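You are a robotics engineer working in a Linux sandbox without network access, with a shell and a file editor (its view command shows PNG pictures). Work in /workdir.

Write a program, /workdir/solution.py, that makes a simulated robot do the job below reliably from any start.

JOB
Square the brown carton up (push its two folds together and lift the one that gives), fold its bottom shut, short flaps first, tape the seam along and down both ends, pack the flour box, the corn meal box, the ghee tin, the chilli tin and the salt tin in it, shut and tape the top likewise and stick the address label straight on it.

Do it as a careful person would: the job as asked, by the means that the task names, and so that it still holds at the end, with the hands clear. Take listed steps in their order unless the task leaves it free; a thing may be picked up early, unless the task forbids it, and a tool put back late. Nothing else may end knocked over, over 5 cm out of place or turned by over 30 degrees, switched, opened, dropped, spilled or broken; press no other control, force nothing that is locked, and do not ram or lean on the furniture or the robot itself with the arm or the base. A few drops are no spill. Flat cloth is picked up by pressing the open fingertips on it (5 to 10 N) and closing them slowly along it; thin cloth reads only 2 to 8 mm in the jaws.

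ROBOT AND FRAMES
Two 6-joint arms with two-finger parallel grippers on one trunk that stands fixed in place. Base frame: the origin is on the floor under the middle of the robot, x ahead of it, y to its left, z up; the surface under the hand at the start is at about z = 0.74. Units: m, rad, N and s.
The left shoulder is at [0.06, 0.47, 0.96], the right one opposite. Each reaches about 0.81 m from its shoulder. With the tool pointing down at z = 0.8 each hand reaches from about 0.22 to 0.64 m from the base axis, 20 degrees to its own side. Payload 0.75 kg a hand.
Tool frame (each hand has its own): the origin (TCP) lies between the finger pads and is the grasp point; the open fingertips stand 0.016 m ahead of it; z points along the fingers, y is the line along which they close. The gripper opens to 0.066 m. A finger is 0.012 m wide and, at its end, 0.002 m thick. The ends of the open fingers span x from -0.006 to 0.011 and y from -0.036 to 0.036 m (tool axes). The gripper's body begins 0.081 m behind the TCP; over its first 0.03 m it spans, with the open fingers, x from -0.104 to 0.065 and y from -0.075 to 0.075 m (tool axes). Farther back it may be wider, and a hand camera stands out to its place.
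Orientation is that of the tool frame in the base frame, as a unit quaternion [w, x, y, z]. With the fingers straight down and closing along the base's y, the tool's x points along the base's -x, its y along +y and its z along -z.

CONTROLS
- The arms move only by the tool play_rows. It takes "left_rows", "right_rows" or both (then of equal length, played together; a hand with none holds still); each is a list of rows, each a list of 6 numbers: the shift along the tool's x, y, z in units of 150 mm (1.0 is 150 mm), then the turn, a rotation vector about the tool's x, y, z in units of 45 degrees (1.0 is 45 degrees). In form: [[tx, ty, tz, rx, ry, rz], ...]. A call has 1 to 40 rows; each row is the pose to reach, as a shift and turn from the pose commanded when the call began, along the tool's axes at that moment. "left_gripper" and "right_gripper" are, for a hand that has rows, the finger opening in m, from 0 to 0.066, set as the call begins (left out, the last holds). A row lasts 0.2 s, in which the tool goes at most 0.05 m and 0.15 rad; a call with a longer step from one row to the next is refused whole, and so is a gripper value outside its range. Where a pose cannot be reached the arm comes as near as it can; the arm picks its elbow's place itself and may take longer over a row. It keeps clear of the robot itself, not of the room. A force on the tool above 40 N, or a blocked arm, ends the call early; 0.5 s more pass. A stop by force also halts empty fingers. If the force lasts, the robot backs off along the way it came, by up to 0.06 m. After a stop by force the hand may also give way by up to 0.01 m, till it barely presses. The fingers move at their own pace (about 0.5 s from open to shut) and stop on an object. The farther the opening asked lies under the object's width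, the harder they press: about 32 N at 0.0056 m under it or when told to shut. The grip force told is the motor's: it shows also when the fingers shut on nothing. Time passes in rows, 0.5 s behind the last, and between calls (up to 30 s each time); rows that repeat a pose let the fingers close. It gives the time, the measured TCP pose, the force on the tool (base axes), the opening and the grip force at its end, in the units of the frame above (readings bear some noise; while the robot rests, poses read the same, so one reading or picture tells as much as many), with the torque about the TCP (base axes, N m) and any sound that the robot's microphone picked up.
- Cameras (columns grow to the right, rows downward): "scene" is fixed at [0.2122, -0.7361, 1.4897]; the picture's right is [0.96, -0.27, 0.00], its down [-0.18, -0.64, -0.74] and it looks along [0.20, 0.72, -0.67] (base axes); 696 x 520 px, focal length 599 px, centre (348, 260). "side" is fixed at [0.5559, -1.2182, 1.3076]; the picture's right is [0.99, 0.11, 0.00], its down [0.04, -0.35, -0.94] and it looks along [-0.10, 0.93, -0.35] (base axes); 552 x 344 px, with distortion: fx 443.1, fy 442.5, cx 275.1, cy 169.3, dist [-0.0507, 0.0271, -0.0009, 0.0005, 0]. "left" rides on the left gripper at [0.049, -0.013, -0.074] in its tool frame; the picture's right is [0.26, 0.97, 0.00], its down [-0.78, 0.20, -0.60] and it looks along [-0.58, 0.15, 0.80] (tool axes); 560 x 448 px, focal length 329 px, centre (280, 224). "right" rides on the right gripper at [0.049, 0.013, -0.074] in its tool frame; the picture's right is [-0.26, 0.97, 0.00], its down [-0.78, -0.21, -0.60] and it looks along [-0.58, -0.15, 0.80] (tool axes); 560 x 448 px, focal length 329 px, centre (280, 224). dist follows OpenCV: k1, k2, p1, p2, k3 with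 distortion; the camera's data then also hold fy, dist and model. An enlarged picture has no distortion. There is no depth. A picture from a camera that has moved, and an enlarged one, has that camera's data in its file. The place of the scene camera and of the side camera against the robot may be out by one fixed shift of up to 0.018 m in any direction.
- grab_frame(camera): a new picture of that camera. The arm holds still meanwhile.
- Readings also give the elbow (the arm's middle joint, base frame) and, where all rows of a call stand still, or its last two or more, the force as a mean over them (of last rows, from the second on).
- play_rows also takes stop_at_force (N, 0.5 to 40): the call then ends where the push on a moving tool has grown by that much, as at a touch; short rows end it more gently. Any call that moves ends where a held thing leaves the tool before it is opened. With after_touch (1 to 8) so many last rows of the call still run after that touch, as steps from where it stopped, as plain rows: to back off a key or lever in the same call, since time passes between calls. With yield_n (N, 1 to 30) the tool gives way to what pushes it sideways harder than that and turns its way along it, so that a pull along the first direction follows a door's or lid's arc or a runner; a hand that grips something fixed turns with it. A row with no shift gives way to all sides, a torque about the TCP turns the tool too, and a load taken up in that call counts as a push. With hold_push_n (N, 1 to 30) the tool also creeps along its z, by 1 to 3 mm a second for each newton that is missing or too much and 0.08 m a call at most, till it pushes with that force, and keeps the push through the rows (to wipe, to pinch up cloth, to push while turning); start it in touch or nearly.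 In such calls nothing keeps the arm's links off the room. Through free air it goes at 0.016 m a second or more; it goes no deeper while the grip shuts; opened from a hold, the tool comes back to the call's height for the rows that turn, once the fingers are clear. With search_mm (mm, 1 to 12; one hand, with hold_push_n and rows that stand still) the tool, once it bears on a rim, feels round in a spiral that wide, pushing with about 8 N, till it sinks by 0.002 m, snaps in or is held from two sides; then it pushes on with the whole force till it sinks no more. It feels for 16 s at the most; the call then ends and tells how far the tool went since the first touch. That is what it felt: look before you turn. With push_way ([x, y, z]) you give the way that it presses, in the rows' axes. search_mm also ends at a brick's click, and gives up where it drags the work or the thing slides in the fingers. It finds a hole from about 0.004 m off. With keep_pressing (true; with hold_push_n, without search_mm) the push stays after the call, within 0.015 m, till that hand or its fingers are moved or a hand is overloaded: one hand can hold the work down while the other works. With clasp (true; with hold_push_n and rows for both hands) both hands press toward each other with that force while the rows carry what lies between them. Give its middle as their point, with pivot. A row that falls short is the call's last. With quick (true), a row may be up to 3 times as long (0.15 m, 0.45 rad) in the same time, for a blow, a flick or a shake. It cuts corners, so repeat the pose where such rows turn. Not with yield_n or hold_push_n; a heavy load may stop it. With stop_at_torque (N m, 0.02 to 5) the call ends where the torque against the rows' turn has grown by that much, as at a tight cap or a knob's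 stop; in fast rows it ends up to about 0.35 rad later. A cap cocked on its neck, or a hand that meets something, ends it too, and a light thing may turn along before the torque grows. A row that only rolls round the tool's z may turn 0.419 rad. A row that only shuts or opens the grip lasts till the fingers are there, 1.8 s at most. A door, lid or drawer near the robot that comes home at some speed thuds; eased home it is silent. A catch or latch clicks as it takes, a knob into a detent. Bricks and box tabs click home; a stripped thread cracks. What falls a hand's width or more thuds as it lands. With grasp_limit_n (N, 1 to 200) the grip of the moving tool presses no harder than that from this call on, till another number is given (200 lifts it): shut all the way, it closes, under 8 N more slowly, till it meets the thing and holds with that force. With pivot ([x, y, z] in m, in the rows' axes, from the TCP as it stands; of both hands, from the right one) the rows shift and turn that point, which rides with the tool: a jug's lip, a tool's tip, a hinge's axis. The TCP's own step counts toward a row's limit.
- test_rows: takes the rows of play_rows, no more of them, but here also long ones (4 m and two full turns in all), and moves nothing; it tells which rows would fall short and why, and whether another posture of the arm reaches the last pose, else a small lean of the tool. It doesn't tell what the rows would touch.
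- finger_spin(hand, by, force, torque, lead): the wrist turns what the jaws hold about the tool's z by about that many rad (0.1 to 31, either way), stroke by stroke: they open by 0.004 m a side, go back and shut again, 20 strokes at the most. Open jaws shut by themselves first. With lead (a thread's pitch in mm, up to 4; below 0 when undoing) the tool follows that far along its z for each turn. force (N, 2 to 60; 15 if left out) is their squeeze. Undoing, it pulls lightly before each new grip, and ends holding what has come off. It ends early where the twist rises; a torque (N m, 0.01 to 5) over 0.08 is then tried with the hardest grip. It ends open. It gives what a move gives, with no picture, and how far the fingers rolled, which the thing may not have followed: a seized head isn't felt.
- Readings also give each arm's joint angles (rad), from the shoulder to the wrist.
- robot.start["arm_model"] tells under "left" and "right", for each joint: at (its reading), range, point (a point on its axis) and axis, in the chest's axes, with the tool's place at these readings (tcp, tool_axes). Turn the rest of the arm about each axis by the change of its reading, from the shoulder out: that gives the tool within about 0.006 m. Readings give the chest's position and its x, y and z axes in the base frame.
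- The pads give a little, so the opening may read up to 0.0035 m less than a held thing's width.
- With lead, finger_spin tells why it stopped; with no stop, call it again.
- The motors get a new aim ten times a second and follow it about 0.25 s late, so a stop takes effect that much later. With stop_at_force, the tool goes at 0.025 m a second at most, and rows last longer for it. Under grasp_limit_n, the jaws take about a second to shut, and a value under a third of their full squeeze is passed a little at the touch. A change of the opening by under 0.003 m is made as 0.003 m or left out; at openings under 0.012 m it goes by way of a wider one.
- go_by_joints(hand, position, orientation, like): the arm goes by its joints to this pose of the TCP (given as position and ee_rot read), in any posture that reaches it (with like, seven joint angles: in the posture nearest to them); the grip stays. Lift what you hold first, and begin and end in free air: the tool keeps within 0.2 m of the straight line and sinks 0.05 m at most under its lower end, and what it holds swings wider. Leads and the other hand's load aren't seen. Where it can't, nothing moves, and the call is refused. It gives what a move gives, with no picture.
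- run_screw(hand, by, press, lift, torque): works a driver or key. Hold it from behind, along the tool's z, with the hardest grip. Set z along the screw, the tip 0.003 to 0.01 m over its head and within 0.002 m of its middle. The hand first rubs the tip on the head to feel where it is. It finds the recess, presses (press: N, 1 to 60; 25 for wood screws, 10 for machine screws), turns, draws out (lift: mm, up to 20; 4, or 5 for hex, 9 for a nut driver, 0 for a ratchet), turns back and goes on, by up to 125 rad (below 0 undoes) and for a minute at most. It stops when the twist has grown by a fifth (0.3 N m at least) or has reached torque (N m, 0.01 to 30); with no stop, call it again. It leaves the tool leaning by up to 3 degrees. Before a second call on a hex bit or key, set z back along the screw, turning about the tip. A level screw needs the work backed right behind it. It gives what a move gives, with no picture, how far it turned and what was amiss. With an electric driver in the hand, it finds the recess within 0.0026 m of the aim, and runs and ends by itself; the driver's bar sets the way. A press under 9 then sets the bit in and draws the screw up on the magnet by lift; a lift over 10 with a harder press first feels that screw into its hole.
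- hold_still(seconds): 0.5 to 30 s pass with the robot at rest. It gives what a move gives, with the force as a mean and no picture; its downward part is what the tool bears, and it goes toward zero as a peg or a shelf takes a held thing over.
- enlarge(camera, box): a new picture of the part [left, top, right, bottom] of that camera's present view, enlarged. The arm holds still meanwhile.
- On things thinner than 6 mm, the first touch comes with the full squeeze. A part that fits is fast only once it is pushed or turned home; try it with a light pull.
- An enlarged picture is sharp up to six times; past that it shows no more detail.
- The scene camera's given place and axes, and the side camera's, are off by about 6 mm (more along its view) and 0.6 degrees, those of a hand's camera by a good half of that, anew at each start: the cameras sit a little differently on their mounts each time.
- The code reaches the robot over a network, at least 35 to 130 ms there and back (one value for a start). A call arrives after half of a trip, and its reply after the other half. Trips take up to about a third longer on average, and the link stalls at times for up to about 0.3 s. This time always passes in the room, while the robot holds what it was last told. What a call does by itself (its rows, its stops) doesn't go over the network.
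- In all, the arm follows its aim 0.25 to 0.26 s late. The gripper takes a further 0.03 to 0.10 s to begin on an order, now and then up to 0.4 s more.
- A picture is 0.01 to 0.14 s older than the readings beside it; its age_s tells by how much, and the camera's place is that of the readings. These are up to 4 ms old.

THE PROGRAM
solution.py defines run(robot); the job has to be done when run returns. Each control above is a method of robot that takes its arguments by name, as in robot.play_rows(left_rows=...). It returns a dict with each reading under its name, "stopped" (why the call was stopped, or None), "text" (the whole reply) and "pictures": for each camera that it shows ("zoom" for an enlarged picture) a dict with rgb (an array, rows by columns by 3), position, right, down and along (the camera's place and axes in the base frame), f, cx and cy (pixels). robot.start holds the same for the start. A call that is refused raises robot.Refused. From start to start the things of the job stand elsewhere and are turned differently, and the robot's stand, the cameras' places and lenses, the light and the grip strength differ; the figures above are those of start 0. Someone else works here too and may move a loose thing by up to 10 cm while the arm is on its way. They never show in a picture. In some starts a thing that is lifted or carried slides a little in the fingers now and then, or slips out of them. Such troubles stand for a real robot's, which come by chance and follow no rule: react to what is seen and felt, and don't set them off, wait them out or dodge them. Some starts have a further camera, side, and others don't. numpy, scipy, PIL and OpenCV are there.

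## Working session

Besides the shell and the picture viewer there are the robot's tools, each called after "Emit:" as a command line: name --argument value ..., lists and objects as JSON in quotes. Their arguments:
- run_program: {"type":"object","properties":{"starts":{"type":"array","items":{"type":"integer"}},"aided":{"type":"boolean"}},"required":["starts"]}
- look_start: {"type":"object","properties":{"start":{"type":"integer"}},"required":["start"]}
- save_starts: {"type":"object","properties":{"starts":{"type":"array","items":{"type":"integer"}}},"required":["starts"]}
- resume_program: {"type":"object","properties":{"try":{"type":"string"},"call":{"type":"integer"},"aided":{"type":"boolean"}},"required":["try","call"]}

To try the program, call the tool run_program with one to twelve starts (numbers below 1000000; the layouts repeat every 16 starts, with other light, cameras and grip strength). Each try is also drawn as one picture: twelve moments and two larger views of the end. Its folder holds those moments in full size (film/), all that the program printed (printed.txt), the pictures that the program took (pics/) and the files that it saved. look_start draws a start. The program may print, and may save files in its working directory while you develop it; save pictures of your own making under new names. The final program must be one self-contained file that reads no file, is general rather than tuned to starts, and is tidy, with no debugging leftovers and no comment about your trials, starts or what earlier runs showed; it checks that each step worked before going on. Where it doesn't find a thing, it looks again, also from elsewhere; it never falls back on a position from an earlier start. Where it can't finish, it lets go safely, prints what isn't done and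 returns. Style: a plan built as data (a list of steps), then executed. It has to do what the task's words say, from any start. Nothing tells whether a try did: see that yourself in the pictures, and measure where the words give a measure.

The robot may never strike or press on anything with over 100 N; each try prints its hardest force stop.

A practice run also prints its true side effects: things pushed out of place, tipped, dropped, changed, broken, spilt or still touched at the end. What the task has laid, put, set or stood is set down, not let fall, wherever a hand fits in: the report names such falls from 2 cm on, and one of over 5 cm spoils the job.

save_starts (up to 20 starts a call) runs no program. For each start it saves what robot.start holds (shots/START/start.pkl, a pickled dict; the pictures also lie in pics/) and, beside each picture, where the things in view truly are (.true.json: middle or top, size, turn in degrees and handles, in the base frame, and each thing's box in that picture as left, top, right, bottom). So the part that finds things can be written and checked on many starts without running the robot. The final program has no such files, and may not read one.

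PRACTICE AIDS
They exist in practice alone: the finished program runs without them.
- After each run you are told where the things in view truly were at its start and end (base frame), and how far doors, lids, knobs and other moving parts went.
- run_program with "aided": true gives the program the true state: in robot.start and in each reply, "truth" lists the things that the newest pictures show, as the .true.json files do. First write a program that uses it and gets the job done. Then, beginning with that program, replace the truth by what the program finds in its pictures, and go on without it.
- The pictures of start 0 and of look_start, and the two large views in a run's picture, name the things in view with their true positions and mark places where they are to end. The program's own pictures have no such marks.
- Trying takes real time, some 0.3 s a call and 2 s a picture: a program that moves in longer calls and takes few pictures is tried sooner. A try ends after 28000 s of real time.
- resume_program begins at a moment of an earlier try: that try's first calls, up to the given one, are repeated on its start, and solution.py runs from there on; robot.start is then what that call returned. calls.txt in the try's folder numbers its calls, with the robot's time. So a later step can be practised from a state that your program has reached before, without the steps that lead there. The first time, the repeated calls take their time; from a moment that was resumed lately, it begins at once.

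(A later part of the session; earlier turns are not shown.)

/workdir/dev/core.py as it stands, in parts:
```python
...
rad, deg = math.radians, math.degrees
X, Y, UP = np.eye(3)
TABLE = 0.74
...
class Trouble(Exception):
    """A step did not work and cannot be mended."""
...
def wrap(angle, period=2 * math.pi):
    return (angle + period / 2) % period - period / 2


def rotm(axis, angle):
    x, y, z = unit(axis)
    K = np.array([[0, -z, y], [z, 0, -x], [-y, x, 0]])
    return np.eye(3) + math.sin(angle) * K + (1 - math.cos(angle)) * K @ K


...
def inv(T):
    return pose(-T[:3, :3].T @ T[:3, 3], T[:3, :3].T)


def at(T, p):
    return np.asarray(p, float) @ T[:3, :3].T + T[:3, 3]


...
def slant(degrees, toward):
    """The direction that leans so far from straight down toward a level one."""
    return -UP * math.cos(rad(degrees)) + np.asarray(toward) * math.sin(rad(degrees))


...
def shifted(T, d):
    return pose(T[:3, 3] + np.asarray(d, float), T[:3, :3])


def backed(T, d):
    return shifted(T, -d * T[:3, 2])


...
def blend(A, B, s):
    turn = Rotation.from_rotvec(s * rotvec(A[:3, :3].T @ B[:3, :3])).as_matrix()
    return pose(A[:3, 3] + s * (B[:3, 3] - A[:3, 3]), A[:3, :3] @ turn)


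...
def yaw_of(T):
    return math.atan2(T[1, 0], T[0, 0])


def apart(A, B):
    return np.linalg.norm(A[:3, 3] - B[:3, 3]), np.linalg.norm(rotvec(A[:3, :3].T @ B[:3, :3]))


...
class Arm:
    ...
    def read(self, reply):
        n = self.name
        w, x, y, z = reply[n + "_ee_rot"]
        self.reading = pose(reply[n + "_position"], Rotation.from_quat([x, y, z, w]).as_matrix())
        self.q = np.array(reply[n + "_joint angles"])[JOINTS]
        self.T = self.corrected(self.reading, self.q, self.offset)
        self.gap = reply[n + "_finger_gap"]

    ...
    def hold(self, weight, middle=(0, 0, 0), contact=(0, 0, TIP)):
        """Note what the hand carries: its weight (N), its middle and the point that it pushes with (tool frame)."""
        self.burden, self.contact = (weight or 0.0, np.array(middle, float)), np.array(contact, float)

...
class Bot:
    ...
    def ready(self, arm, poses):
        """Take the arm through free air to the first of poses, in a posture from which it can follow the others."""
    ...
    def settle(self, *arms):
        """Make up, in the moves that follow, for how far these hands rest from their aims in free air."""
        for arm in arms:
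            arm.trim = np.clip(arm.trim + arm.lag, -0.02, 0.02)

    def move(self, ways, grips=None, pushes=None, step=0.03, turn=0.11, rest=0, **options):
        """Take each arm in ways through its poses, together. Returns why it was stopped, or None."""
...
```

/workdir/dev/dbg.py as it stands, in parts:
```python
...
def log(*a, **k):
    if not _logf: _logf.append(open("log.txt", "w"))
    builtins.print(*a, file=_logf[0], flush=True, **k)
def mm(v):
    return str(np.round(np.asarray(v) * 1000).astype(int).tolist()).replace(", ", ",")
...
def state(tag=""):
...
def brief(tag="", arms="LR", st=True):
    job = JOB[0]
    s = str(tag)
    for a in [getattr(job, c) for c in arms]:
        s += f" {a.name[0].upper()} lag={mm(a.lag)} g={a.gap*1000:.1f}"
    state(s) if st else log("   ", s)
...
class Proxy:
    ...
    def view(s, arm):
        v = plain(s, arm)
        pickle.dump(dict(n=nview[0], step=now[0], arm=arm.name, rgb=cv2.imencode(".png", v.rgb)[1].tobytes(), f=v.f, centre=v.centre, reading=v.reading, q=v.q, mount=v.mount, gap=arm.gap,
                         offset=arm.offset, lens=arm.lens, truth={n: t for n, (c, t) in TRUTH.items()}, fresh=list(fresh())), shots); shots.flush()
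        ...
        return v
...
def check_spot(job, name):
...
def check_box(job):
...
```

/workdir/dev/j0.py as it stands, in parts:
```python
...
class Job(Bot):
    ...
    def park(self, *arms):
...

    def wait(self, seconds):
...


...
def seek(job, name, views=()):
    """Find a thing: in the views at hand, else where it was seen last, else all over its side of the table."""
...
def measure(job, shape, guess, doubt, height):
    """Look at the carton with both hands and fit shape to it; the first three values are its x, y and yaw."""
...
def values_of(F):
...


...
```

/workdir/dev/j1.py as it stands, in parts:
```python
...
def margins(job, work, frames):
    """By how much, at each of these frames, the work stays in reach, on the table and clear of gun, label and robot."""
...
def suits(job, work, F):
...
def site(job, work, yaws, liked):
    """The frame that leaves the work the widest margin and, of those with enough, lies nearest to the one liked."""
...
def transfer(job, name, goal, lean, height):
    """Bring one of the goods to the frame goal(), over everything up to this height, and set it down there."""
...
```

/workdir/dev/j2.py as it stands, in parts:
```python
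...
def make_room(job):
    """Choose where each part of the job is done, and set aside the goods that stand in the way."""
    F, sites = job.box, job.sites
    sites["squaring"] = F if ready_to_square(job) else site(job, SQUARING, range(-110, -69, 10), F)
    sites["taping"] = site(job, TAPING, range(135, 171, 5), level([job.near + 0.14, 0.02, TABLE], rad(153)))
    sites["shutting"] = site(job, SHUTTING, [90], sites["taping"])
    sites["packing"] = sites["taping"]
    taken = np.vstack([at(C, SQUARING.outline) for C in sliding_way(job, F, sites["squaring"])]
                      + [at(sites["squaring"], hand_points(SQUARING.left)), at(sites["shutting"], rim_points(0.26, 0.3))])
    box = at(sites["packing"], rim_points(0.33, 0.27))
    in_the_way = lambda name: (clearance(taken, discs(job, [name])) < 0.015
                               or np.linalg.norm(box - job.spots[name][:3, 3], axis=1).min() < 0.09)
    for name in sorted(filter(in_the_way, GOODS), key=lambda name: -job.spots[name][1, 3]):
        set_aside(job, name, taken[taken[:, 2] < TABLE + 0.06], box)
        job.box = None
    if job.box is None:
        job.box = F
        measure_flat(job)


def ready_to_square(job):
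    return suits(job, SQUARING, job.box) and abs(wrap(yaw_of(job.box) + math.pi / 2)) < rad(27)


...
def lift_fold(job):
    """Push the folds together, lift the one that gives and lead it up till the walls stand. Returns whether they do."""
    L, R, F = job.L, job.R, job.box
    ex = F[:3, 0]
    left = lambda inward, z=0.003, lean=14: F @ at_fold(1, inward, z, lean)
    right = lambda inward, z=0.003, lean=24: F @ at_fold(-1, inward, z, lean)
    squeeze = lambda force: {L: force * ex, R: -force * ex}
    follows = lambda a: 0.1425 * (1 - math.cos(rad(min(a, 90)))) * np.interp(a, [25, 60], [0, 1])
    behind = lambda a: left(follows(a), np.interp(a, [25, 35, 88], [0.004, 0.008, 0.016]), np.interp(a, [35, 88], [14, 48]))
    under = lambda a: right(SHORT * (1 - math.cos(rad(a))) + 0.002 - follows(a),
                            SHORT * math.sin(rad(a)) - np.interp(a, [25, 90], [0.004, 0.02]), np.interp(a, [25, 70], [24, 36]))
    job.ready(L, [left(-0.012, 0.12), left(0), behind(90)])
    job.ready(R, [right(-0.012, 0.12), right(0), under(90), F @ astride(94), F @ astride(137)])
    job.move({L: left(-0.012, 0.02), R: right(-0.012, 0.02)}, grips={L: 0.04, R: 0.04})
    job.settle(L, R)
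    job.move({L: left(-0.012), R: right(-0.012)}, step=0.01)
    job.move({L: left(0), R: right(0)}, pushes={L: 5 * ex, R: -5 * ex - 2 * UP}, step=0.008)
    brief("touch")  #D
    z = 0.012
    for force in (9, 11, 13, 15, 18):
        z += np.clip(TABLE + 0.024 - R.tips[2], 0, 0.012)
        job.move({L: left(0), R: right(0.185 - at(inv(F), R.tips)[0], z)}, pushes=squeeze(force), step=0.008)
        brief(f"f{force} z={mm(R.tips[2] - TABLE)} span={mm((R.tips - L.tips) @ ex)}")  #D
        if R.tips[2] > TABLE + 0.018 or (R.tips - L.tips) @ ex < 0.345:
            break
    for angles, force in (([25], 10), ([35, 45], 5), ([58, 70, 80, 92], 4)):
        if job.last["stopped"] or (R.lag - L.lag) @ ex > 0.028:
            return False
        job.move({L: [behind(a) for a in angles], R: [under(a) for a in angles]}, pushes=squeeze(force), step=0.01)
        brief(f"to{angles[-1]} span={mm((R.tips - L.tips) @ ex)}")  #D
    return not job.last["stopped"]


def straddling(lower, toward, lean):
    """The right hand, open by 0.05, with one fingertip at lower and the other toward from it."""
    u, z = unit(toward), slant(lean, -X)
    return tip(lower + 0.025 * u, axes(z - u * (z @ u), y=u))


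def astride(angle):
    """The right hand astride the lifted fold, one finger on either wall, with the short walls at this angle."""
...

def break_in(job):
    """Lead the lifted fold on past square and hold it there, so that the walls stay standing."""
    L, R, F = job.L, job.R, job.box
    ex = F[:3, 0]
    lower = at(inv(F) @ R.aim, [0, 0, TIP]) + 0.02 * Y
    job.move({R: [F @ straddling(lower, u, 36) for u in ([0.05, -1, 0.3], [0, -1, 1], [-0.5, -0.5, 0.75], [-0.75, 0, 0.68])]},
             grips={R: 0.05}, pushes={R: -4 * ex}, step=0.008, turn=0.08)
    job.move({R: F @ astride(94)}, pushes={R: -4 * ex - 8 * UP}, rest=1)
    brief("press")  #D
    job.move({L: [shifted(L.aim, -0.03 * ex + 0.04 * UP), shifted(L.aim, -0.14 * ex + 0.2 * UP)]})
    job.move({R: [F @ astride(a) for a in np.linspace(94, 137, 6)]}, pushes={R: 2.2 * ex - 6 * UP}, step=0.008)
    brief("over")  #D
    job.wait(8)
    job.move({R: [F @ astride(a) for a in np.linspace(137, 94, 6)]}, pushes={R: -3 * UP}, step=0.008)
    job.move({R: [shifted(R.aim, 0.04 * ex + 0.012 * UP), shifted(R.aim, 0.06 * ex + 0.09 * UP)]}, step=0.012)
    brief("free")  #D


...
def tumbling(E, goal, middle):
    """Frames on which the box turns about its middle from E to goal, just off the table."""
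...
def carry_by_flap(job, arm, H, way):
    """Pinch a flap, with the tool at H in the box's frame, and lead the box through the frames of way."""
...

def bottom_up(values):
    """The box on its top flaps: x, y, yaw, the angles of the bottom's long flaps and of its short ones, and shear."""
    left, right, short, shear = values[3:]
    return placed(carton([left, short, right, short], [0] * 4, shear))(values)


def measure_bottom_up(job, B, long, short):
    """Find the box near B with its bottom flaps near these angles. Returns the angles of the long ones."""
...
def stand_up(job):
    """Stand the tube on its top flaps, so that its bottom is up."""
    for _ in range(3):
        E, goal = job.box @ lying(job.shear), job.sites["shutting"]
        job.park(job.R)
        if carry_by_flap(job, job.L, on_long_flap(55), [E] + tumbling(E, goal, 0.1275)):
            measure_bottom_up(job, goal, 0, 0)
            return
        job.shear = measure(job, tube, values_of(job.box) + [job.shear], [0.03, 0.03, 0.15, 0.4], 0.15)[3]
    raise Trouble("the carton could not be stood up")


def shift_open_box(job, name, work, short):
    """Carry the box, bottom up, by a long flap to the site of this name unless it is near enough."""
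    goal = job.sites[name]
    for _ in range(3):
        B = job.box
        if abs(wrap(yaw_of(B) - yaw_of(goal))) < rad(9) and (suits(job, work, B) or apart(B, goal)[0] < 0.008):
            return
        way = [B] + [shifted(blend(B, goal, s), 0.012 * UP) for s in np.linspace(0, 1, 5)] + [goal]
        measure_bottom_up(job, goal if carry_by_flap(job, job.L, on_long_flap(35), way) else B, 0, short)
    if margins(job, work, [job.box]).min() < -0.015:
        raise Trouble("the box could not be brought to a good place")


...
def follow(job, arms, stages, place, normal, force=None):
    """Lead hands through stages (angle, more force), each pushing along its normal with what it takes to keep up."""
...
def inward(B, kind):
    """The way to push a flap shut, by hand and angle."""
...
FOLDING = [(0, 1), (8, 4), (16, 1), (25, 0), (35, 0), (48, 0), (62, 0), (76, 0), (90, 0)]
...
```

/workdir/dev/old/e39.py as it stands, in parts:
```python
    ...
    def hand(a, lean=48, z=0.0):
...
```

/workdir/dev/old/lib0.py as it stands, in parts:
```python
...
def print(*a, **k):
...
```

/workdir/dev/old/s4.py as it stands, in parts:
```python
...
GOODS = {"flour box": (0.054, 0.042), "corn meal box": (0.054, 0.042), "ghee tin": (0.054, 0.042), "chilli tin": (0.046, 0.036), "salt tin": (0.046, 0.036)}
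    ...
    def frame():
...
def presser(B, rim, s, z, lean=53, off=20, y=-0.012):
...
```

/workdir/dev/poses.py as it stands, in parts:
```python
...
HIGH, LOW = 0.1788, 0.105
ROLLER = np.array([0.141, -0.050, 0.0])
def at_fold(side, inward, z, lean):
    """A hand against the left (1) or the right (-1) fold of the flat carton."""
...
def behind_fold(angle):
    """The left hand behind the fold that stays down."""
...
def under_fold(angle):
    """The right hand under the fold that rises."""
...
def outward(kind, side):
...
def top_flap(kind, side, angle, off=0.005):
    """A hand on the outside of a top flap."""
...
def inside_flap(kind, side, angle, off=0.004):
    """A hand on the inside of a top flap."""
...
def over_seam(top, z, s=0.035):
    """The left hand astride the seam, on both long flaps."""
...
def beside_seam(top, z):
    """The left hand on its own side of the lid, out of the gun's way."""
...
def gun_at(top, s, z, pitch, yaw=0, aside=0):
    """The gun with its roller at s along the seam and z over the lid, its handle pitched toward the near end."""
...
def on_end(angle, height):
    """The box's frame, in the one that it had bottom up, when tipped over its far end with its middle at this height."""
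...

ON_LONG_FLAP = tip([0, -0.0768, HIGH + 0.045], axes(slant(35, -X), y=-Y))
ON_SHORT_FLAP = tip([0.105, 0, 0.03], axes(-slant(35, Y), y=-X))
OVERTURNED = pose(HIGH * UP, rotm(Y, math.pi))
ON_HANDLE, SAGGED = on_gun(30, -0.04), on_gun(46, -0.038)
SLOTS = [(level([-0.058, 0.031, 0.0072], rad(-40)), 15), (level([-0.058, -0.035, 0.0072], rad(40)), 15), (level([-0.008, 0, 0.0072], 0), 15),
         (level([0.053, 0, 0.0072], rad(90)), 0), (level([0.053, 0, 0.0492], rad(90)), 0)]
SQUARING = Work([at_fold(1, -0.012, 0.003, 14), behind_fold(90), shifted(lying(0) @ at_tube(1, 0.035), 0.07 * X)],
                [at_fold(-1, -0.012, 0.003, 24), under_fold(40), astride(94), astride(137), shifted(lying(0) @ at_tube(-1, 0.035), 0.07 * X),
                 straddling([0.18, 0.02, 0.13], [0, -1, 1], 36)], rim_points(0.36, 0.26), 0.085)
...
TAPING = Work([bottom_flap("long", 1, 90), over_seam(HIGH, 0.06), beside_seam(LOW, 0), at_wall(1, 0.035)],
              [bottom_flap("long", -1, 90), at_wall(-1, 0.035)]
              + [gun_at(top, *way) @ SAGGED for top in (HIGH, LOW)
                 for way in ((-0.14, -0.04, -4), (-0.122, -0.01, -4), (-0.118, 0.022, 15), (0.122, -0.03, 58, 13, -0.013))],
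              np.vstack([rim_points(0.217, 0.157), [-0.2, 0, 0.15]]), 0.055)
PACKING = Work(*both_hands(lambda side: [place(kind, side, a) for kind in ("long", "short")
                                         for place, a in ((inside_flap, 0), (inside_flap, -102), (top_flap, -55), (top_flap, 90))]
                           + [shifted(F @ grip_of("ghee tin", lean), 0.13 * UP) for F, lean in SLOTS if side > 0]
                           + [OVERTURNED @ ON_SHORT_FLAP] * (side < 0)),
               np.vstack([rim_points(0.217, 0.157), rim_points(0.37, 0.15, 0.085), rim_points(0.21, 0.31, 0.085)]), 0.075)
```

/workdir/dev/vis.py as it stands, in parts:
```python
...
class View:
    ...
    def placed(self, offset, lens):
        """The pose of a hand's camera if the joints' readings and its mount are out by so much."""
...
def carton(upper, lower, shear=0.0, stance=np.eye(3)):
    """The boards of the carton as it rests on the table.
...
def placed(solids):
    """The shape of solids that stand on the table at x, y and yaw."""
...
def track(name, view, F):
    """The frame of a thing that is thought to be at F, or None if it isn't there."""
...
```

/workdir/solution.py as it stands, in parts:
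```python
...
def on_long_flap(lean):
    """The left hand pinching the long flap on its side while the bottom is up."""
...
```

View /tmp/m.png

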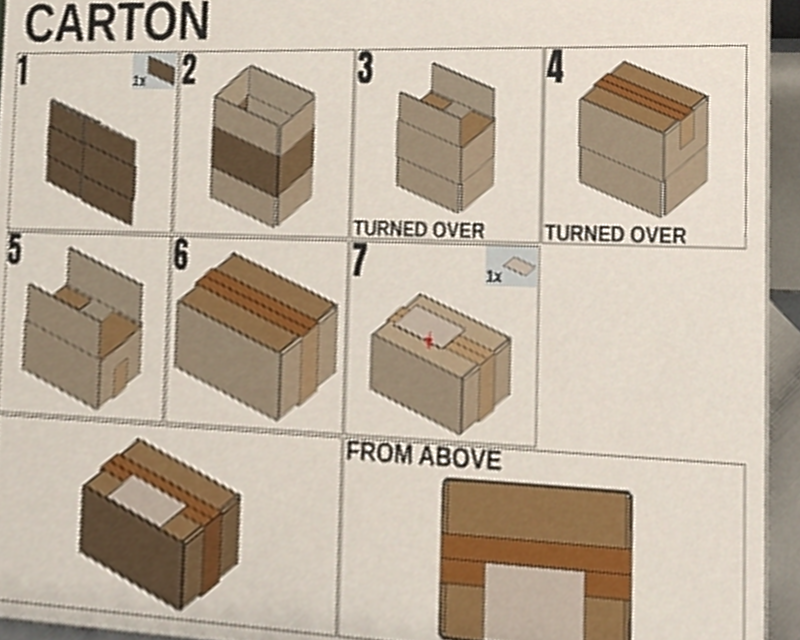

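```bash
cd /workdir/dev && python3 - <<'E'
s=open('j2.py').read()
s=s.replace('site(job, SQUARING, range(-110, -69, 10), F)','site(job, SQUARING, range(-105, -74, 10), F)')
s=s.replace('sites["packing"] = sites["taping"]','sites["packing"] = site(job, PACKING, range(135, 171, 5), sites["taping"])')
s=s.replace('< rad(27)','< rad(20)')
a=s.index('    left = lambda inward, z=0.003, lean=14'); b=s.index('    job.move({L: left(-0.012, 0.02)')
s=s[:a]+'''    left = lambda inward, z=0.003: F @ at_fold(1, inward, z, 14)
    right = lambda inward, z=0.003: F @ at_fold(-1, inward, z, 24)
    squeeze = lambda force: {L: force * ex, R: -force * ex}
    job.ready(L, [left(-0.012, 0.12), left(0), F @ behind_fold(90)])
    job.ready(R, [right(-0.012, 0.12), right(0), F @ under_fold(90), F @ astride(94), F @ astride(137)])
'''+s[b:]
s=s.replace('{L: [behind(a) for a in angles], R: [under(a) for a in angles]}','{L: [F @ behind_fold(a) for a in angles], R: [F @ under_fold(a) for a in angles]}')
a=s.index('def straddling'); b=s.index('def break_in')
s=s[:a]+s[b:]
s=s.replace('''def bottom_up(values):''','''def clasp(job, hand, way, gap):
    """Take the box between both hands, at hand(side, away) in its frame, and lead it through the frames of way."""
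    arms = job.arms
    hands = lambda C, away=0: {arm: C @ hand(arm.side, away) for arm in arms}
    squeeze = lambda C: {arm: 6 * (hands(C)[arm] - hands(C, 1)[arm])[:3, 3] for arm in arms}
    for arm in arms:
        beside = hands(way[0], 0.035)[arm]
        job.ready(arm, [shifted(beside, 0.12 * UP), beside] + [hands(C)[arm] for C in way])
    job.move(hands(way[0], 0.03), grips={arm: gap for arm in arms})
    job.settle(*arms)
    job.move(hands(way[0]), pushes=squeeze(way[0]), step=0.01)
    brief("clasp")  #D
    held = sum(arm.lag @ arm.push / 6 for arm in arms) > -0.014
    if held:
        job.move({arm: [hands(C)[arm] for C in way[1:-1]] for arm in arms}, pushes=squeeze(way[-1]), step=0.015, turn=0.08)
        brief("over")  #D
        job.move(hands(way[-1]), pushes=squeeze(way[-1]), step=0.008, turn=0.08)
        brief("down")  #D
    C = way[-1 if held else 0]
    job.move(hands(C, 0.015), step=0.006)
    job.move({arm: [T, shifted(T, (TABLE + 0.27 - T[2, 3]) * UP)] for arm, T in hands(C, 0.045).items()})
    job.move({}, grips={arm: 0.066 for arm in arms})
    return held


def bottom_up(values):''')
s=s.replace('''        job.park(job.R)
        if carry_by_flap(job, job.L, on_long_flap(55), [E] + tumbling(E, goal, 0.1275)):''','''        if clasp(job, at_tube, [E] + tumbling(E, goal, 0.1275), 0.042):''')
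s=s.replace('on_long_flap(35)','ON_LONG_FLAP')
open('j2.py','w').write(s)
s=open('dry.py').read()
open('dry.py','w').write(s)
E
cat > j3.py <<'E'


# ---------------------------------------------------------------- tape

def take_gun(job):
    """Take the tape gun by its handle and lift it clear. Returns the frame in which it lay."""
    R, home = job.R, None
    for _ in range(6):
        F = seek(job, "tape gun")
        T = shifted(F, 0.029 * UP) @ ON_HANDLE
        job.ready(R, [shifted(T, 0.2 * UP), backed(T, 0.06), T])
        job.move({R: backed(T, 0.06)}, grips={R: 0.055})
        F = track("tape gun", job.view(R), F)
        if F is not None:
            job.spots["tape gun"], G = F, shifted(F, 0.029 * UP)
            home, T = G if home is None else home, G @ ON_HANDLE
            job.settle(R)
            job.move({R: [backed(T, 0.04), T]}, step=0.012)
            job.move({}, grips={R: 0}, rest=4, grasp_limit_n=200)
            brief("shut", "R", False); check_gun(job, ON_HANDLE)  #D
            if holds_gun(job):
                grip_gun(job, SAGGED)
                if not job.move({R: shifted(T, 0.28 * UP)}, step=0.025) and holds_gun(job):
                    R.trim = np.zeros(3)
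                    check_gun(job, SAGGED)  #D
                    return home
                R.hold(None)
        job.move({}, grips={R: 0.066}, rest=2)
        job.move({R: shifted(T, 0.28 * UP)})
    raise Trouble("the tape gun could not be picked up")


def holds_gun(job):
    return 0.017 < job.R.gap < 0.027


def grip_gun(job, H):
    """Note that the right hand is at H in the gun's frame."""
    job.grip = H
    job.R.hold(4.0, at(inv(H), [0.025, 0, -0.004]), at(inv(H), ROLLER))


def put_gun_back(job, home):
    R, T = job.R, home @ job.grip
    R.trim = np.zeros(3)
    job.move({R: [shifted(T, 0.25 * UP - 0.03 * Y), shifted(T, 0.04 * UP)]})
    job.settle(R)
    job.move({R: shifted(T, 0.002 * UP)}, step=0.008)
    R.hold(None)
    job.move({R: T}, rest=1)
    job.move({}, grips={R: 0.045}, rest=2)
    job.move({R: [backed(T, 0.06), shifted(backed(T, 0.08), 0.15 * UP)]})
    job.move({}, grips={R: 0.066})
    job.spots["tape gun"] = shifted(home, -0.029 * UP)
    check_spot(job, "tape gun")  #D


# Each stroke: the gun's places (see gun_at), then its push along the seam and upward (N).
UP_THE_FAR_END = [
    ([(-0.1216, -0.055, -4)], 2, 0), ([(-0.1216, -0.055, -4)] * 3, 7, 0), ([(-0.1216, -0.04, -4)], 7, 1), ([(-0.1216, -0.01, -4)], 7, 1),
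    ([(-0.122, -0.002, 2)], 5, 2), ([(-0.125, 0.01, 8), (-0.118, 0.022, 15)], 1, 3), ([(-0.105, 0.022, 16), (-0.095, 0.016, 16)], 1, -3),
    ([(-0.045, 0.016, 12)], 0, -7)]
DOWN_THE_NEAR_END = [
    ([(0, 0.016, 16), (0.06, 0.016, 24), (0.10, 0.016, 32)], 0, -7), ([(0.115, 0.014, 42, 8, -0.008), (0.128, 0.01, 52, 8, -0.008)], 0, -3.5),
    ([(0.128, -0.004, 58, 13, -0.01)], -2, -1), ([(0.122, 0, 58, 13, -0.013)], -7, -1), ([(0.122, -0.045, 58, 13, -0.013)], -7, -1),
    ([(0.14, -0.04, 58, 13)], 0, 0)]


def roll_on(job, top, strokes):
    B, R = job.box, job.R
    for places, along, up in strokes:
        if job.move({R: [B @ gun_at(top, *place) @ job.grip for place in places]}, pushes={R: along * B[:3, 0] + up * UP}, step=0.008):
            raise Trouble("the tape gun was stopped on its way")
        check_roller(job, top, places[-1])  #D


def tape(job, top):
    """Hold the long flaps down with the left hand and run the gun up the far end, along the seam and down the near end."""
    L, R, B = job.L, job.R, job.box
    job.park(L)
    home = take_gun(job)
    job.ready(L, [B @ over_seam(top, 0.1), B @ over_seam(top, 0)])
    job.move({L: B @ over_seam(top, 0.07)}, grips={L: 0.066})
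    job.settle(L)
    job.move({L: B @ over_seam(top, 0.013)}, pushes={L: -8 * UP}, step=0.01)
    job.move({}, grips={L: 0.035}, pushes={L: -8 * UP}, rest=1)
    job.move({L: B @ over_seam(top, 0.004)}, pushes={L: -18 * UP}, step=0.01, rest=1)
    brief("pressed", "L"); check_box(job)  #D
    job.move({R: B @ gun_at(top, -0.16, 0.06, 12) @ job.grip})
    check_gun(job, SAGGED)  #D
    job.move({R: [B @ gun_at(top, s, z, -4) @ job.grip for s, z in ((-0.15, -0.02), (-0.14, -0.055))]}, step=0.02)
    job.settle(R)
    roll_on(job, top, UP_THE_FAR_END)
    job.move({L: B @ over_seam(top, 0.01)}, rest=1)
    job.move({L: [B @ over_seam(top, 0.03, 0.06), B @ over_seam(top, 0.07, 0.12), B @ shifted(over_seam(top, 0.08, 0.12), -0.16 * Y)]})
    job.ready(L, [B @ shifted(beside_seam(top, 0.06), -0.04 * Y), B @ beside_seam(top, 0)])
    job.move({L: B @ beside_seam(top, 0.03)}, grips={L: 0.05})
    job.move({L: B @ beside_seam(top, 0.004)}, pushes={L: -14 * UP}, step=0.01)
    brief("beside", "L"); check_box(job)  #D
    roll_on(job, top, DOWN_THE_NEAR_END)
    job.move({R: [shifted(R.aim, 0.13 * B[:3, 1] + 0.02 * UP), shifted(R.aim, 0.2 * B[:3, 1] + 0.15 * UP)]}, step=0.02)
    brief("away", "R"); check_gun(job, SAGGED)  #D
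    job.move({L: B @ beside_seam(top, 0.01)})
    job.move({L: [B @ beside_seam(top, 0.05), B @ shifted(beside_seam(top, 0.1), -0.1 * Y)]}, grips={L: 0.066})
    put_gun_back(job, home)


def tape_bottom(job):
    tape(job, HIGH)
    measure_bottom_up(job, job.box, 90, 90)


def tape_top(job):
    shift_full_box(job, "taping", TAPING, 45)
    tape(job, LOW)
    measure_upright(job, job.box, 90, 90)
E
cat > j4.py <<'E'


# ---------------------------------------------------------------- turning over and packing

def upright(values):
    """The box on its bottom: x, y, yaw, and the angles of the top's left, right, near and far flaps."""
    left, right, near, far = values[3:]
    return placed(carton([left, near, right, far], [math.pi / 2] * 4))(values)


def measure_upright(job, B, long, short):
    """Find the box near B with its top flaps near these angles. Returns the angles: left, right, near and far."""
    guess = values_of(B) + [rad(long), rad(long), rad(short), rad(short)]
    x = measure(job, upright, guess, [0.03, 0.03, 0.15, 0.2, 0.2] + [0.05 if short == 90 else 0.2] * 2, 0.16)
    check_box(job)  #D
    return np.degrees(x[3:])


def turn_over(job):
    """Tip the box onto its far end between both hands, then take it by a flap and stand it on its bottom."""
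    B, goal = job.box, job.sites["packing"]
    way = [B @ on_end(angle, height) for angle, height in ((0, 0.1), (0, 0.125), (20, 0.15), (45, 0.16), (70, 0.15), (90, 0.125), (90, 0.1086))]
    if not clasp(job, at_wall, way, 0.042):
        raise Trouble("the box could not be tipped over")
    shape = placed(carton([math.pi / 2] * 4, [0] * 4, 0, rotm(Y, -math.pi / 2)))
    measure(job, shape, values_of(shifted(B, -0.0275 * B[:3, 0])), [0.03, 0.03, 0.15], 0.2)
    E = shifted(job.box, 0.0275 * job.box[:3, 0]) @ on_end(90, 0.1086)
    log("   on end off by", mm(E[:3, 3] - way[-1][:3, 3]), round(deg(yaw_of(job.box) - yaw_of(B)), 1)); state()  #D
    job.park(job.L)
    if not carry_by_flap(job, job.R, ON_SHORT_FLAP, [E] + tumbling(E, goal @ OVERTURNED, 0.0894)):
        raise Trouble("the box could not be stood on its bottom")
    job.upright = True
    measure_upright(job, goal, 0, 0)


def shift_full_box(job, name, work, long):
    """Slide the upright box, between both hands, to the site of this name unless it is near enough."""
    goal = job.sites[name]
    for _ in range(3):
        B = job.box
        if abs(wrap(yaw_of(B) - yaw_of(goal))) < rad(9) and (suits(job, work, B) or apart(B, goal)[0] < 0.008):
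            return
        held = clasp(job, at_full_box, [blend(B, goal, s) for s in np.linspace(0, 1, 5)], 0.066)
        measure_upright(job, goal if held else B, long, 90 if long else 0)
    if margins(job, work, [job.box]).min() < -0.015:
        raise Trouble("the box could not be brought to a good place")


def splay(job, kind):
    """Bend a pair of the top's flaps outward, so that they leave room for the hand."""
    B, arms = job.box, job.arms
    place = lambda arm, angle, off=0.004: B @ inside_flap(kind, arm.side, angle, off)
    normal = lambda arm, angle: B[:3, :3] @ slant(90 + min(angle, -22), outward(kind, arm.side))
    for arm in arms:
        job.ready(arm, [shifted(place(arm, 0, 0.028), 0.07 * UP)] + [place(arm, a) for a in (0, -45, -102)])
    job.move({arm: place(arm, 0, 0.028) for arm in arms}, grips={arm: 0.05 * (kind == "long") for arm in arms})
    follow(job, arms, [(-angle, more) for angle, more in FOLDING + [(102, 0)]], place, normal)
    job.move({arm: [place(arm, -80), place(arm, -50, 0.015), shifted(place(arm, -40, 0.02), 0.1 * UP)] for arm in arms}, step=0.02)
    job.move({}, grips={arm: 0.066 for arm in arms})
    state("off")  #D


def open_wide(job):
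    shift_full_box(job, "packing", PACKING, 0)
    splay(job, "long")
    measure_upright(job, job.box, -53, 0)
    splay(job, "short")
    measure_upright(job, job.box, -53, -53)
    job.park(job.R)


def pack(job):
    """Stand the tins in the far half of the box, and lay the two boxes, one on the other, in its near half."""
    boxes = sorted(GOODS[:2], key=lambda name: np.linalg.norm(job.spots[name][:3, 3] - job.L.shoulder))
    for name, (slot, lean) in zip([*GOODS[2:], *boxes], SLOTS):
        transfer(job, name, lambda F: job.box @ slot, lean, 0.2)
        check_spot(job, name)  #D
    measure_upright(job, job.box, -53, -53)


SHUTTING_TOP = [(-50, 0), (-36, 1), (-22, 1), (-8, 1), (4, 0), (16, 0), (28, 0), (40, 0), (52, 0), (64, 0), (77, 0), (90, 0)]


def come_behind(job, arms, kind, gap):
    """Bring hands to the outside of splayed top flaps. Returns where they are to be, by angle."""
    B = job.box
    place = lambda arm, angle, off=0.005: B @ top_flap(kind, arm.side, angle, off)
    for arm in arms:
        job.ready(arm, [shifted(place(arm, -56, 0.025), 0.1 * UP)] + [place(arm, a) for a in (-56, 0, 45, 95)])
    job.move({arm: place(arm, -56, 0.025) for arm in arms}, grips={arm: gap for arm in arms})
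    return place


def leave_flaps(job, place):
    job.move({arm: [place(arm, 70), place(arm, 40, 0.02), shifted(place(arm, 30, 0.03), 0.1 * UP)] for arm in job.arms}, step=0.02)
    job.move({}, grips={arm: 0.066 for arm in job.arms})
    state("off")  #D


def fold_top_short(job):
    push = inward(job.box, "short")
    place = come_behind(job, job.arms, "short", 0)
    force = follow(job, job.arms, SHUTTING_TOP + [(97, 0)], place, push)
    follow(job, [job.R], [(110, 0), (125, 0)], place, push, force)
    job.wait(10)
    leave_flaps(job, place)
    measure_upright(job, job.box, -53, 60)


def fold_top_long(job):
    """Hold the near short flap down while the right long flap comes over it, then fold the left one."""
    L, R, B = job.L, job.R, job.box
    push, press = inward(B, "long"), lambda s, z: B @ presser(yaw_of(B), s, z)
    job.ready(L, [press(-0.046 * -1, 0.12), press(0.046, 0.04), press(0.046, -0.02)])
    job.move({L: press(0.046, 0.052)}, grips={L: 0})
    job.settle(L)
    for s, z, force in ((0.046, 0.025, 2), (0.046, 0.01, 5), (0.048, -0.004, 7), (0.05, -0.01, 9)):
        job.move({L: press(s, z)}, pushes={L: -force * UP}, step=0.01)
    place = come_behind(job, [R], "long", 0.04)
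E
python3 - <<'E'
import re
print(open('/workdir/dev/old/s4.py').read()[-2300:-1500])
E
```

```text
ap(B, rim, arm, "short", a, off)
    for arm in b.arms: b.ready(arm, [shifted(P(arm, -53, 0.025), 0.06 * UP)] + [P(arm, a) for a in (-53, 0, 45, 95)])
    b.move({arm: P(arm, -53, 0.025) for arm in b.arms}, grips={L: 0, R: 0})
    f = follow(b, ((-50, 0), (-36, 1), (-22, 1), (-8, 1), (4, 0), (16, 0), (28, 0), (40, 0), (52, 0), (64, 0), (77, 0), (90, 0), (97, 0)), P, normal("short"))
    follow(b, ((110, 0), (125, 0)), P, normal("short"), arms=[R], f=f)
    b.took(b.robot.hold_still(seconds=10))
    b.move({arm: [P(arm, 80), P(arm, 50, 0.015), shifted(P(arm, 40, 0.02), 0.08 * UP)] for arm in b.arms}, step=0.02); state(b, "off")
    B = box_frame(b, rad(150))
    Q = lambda arm, a, off=0.005: on_flap(B, 0.1025, arm, "long", a, off)
    b.move({R: shifted(Q(R, -58, 0.03), 0.12 * UP)})
    b.r
```

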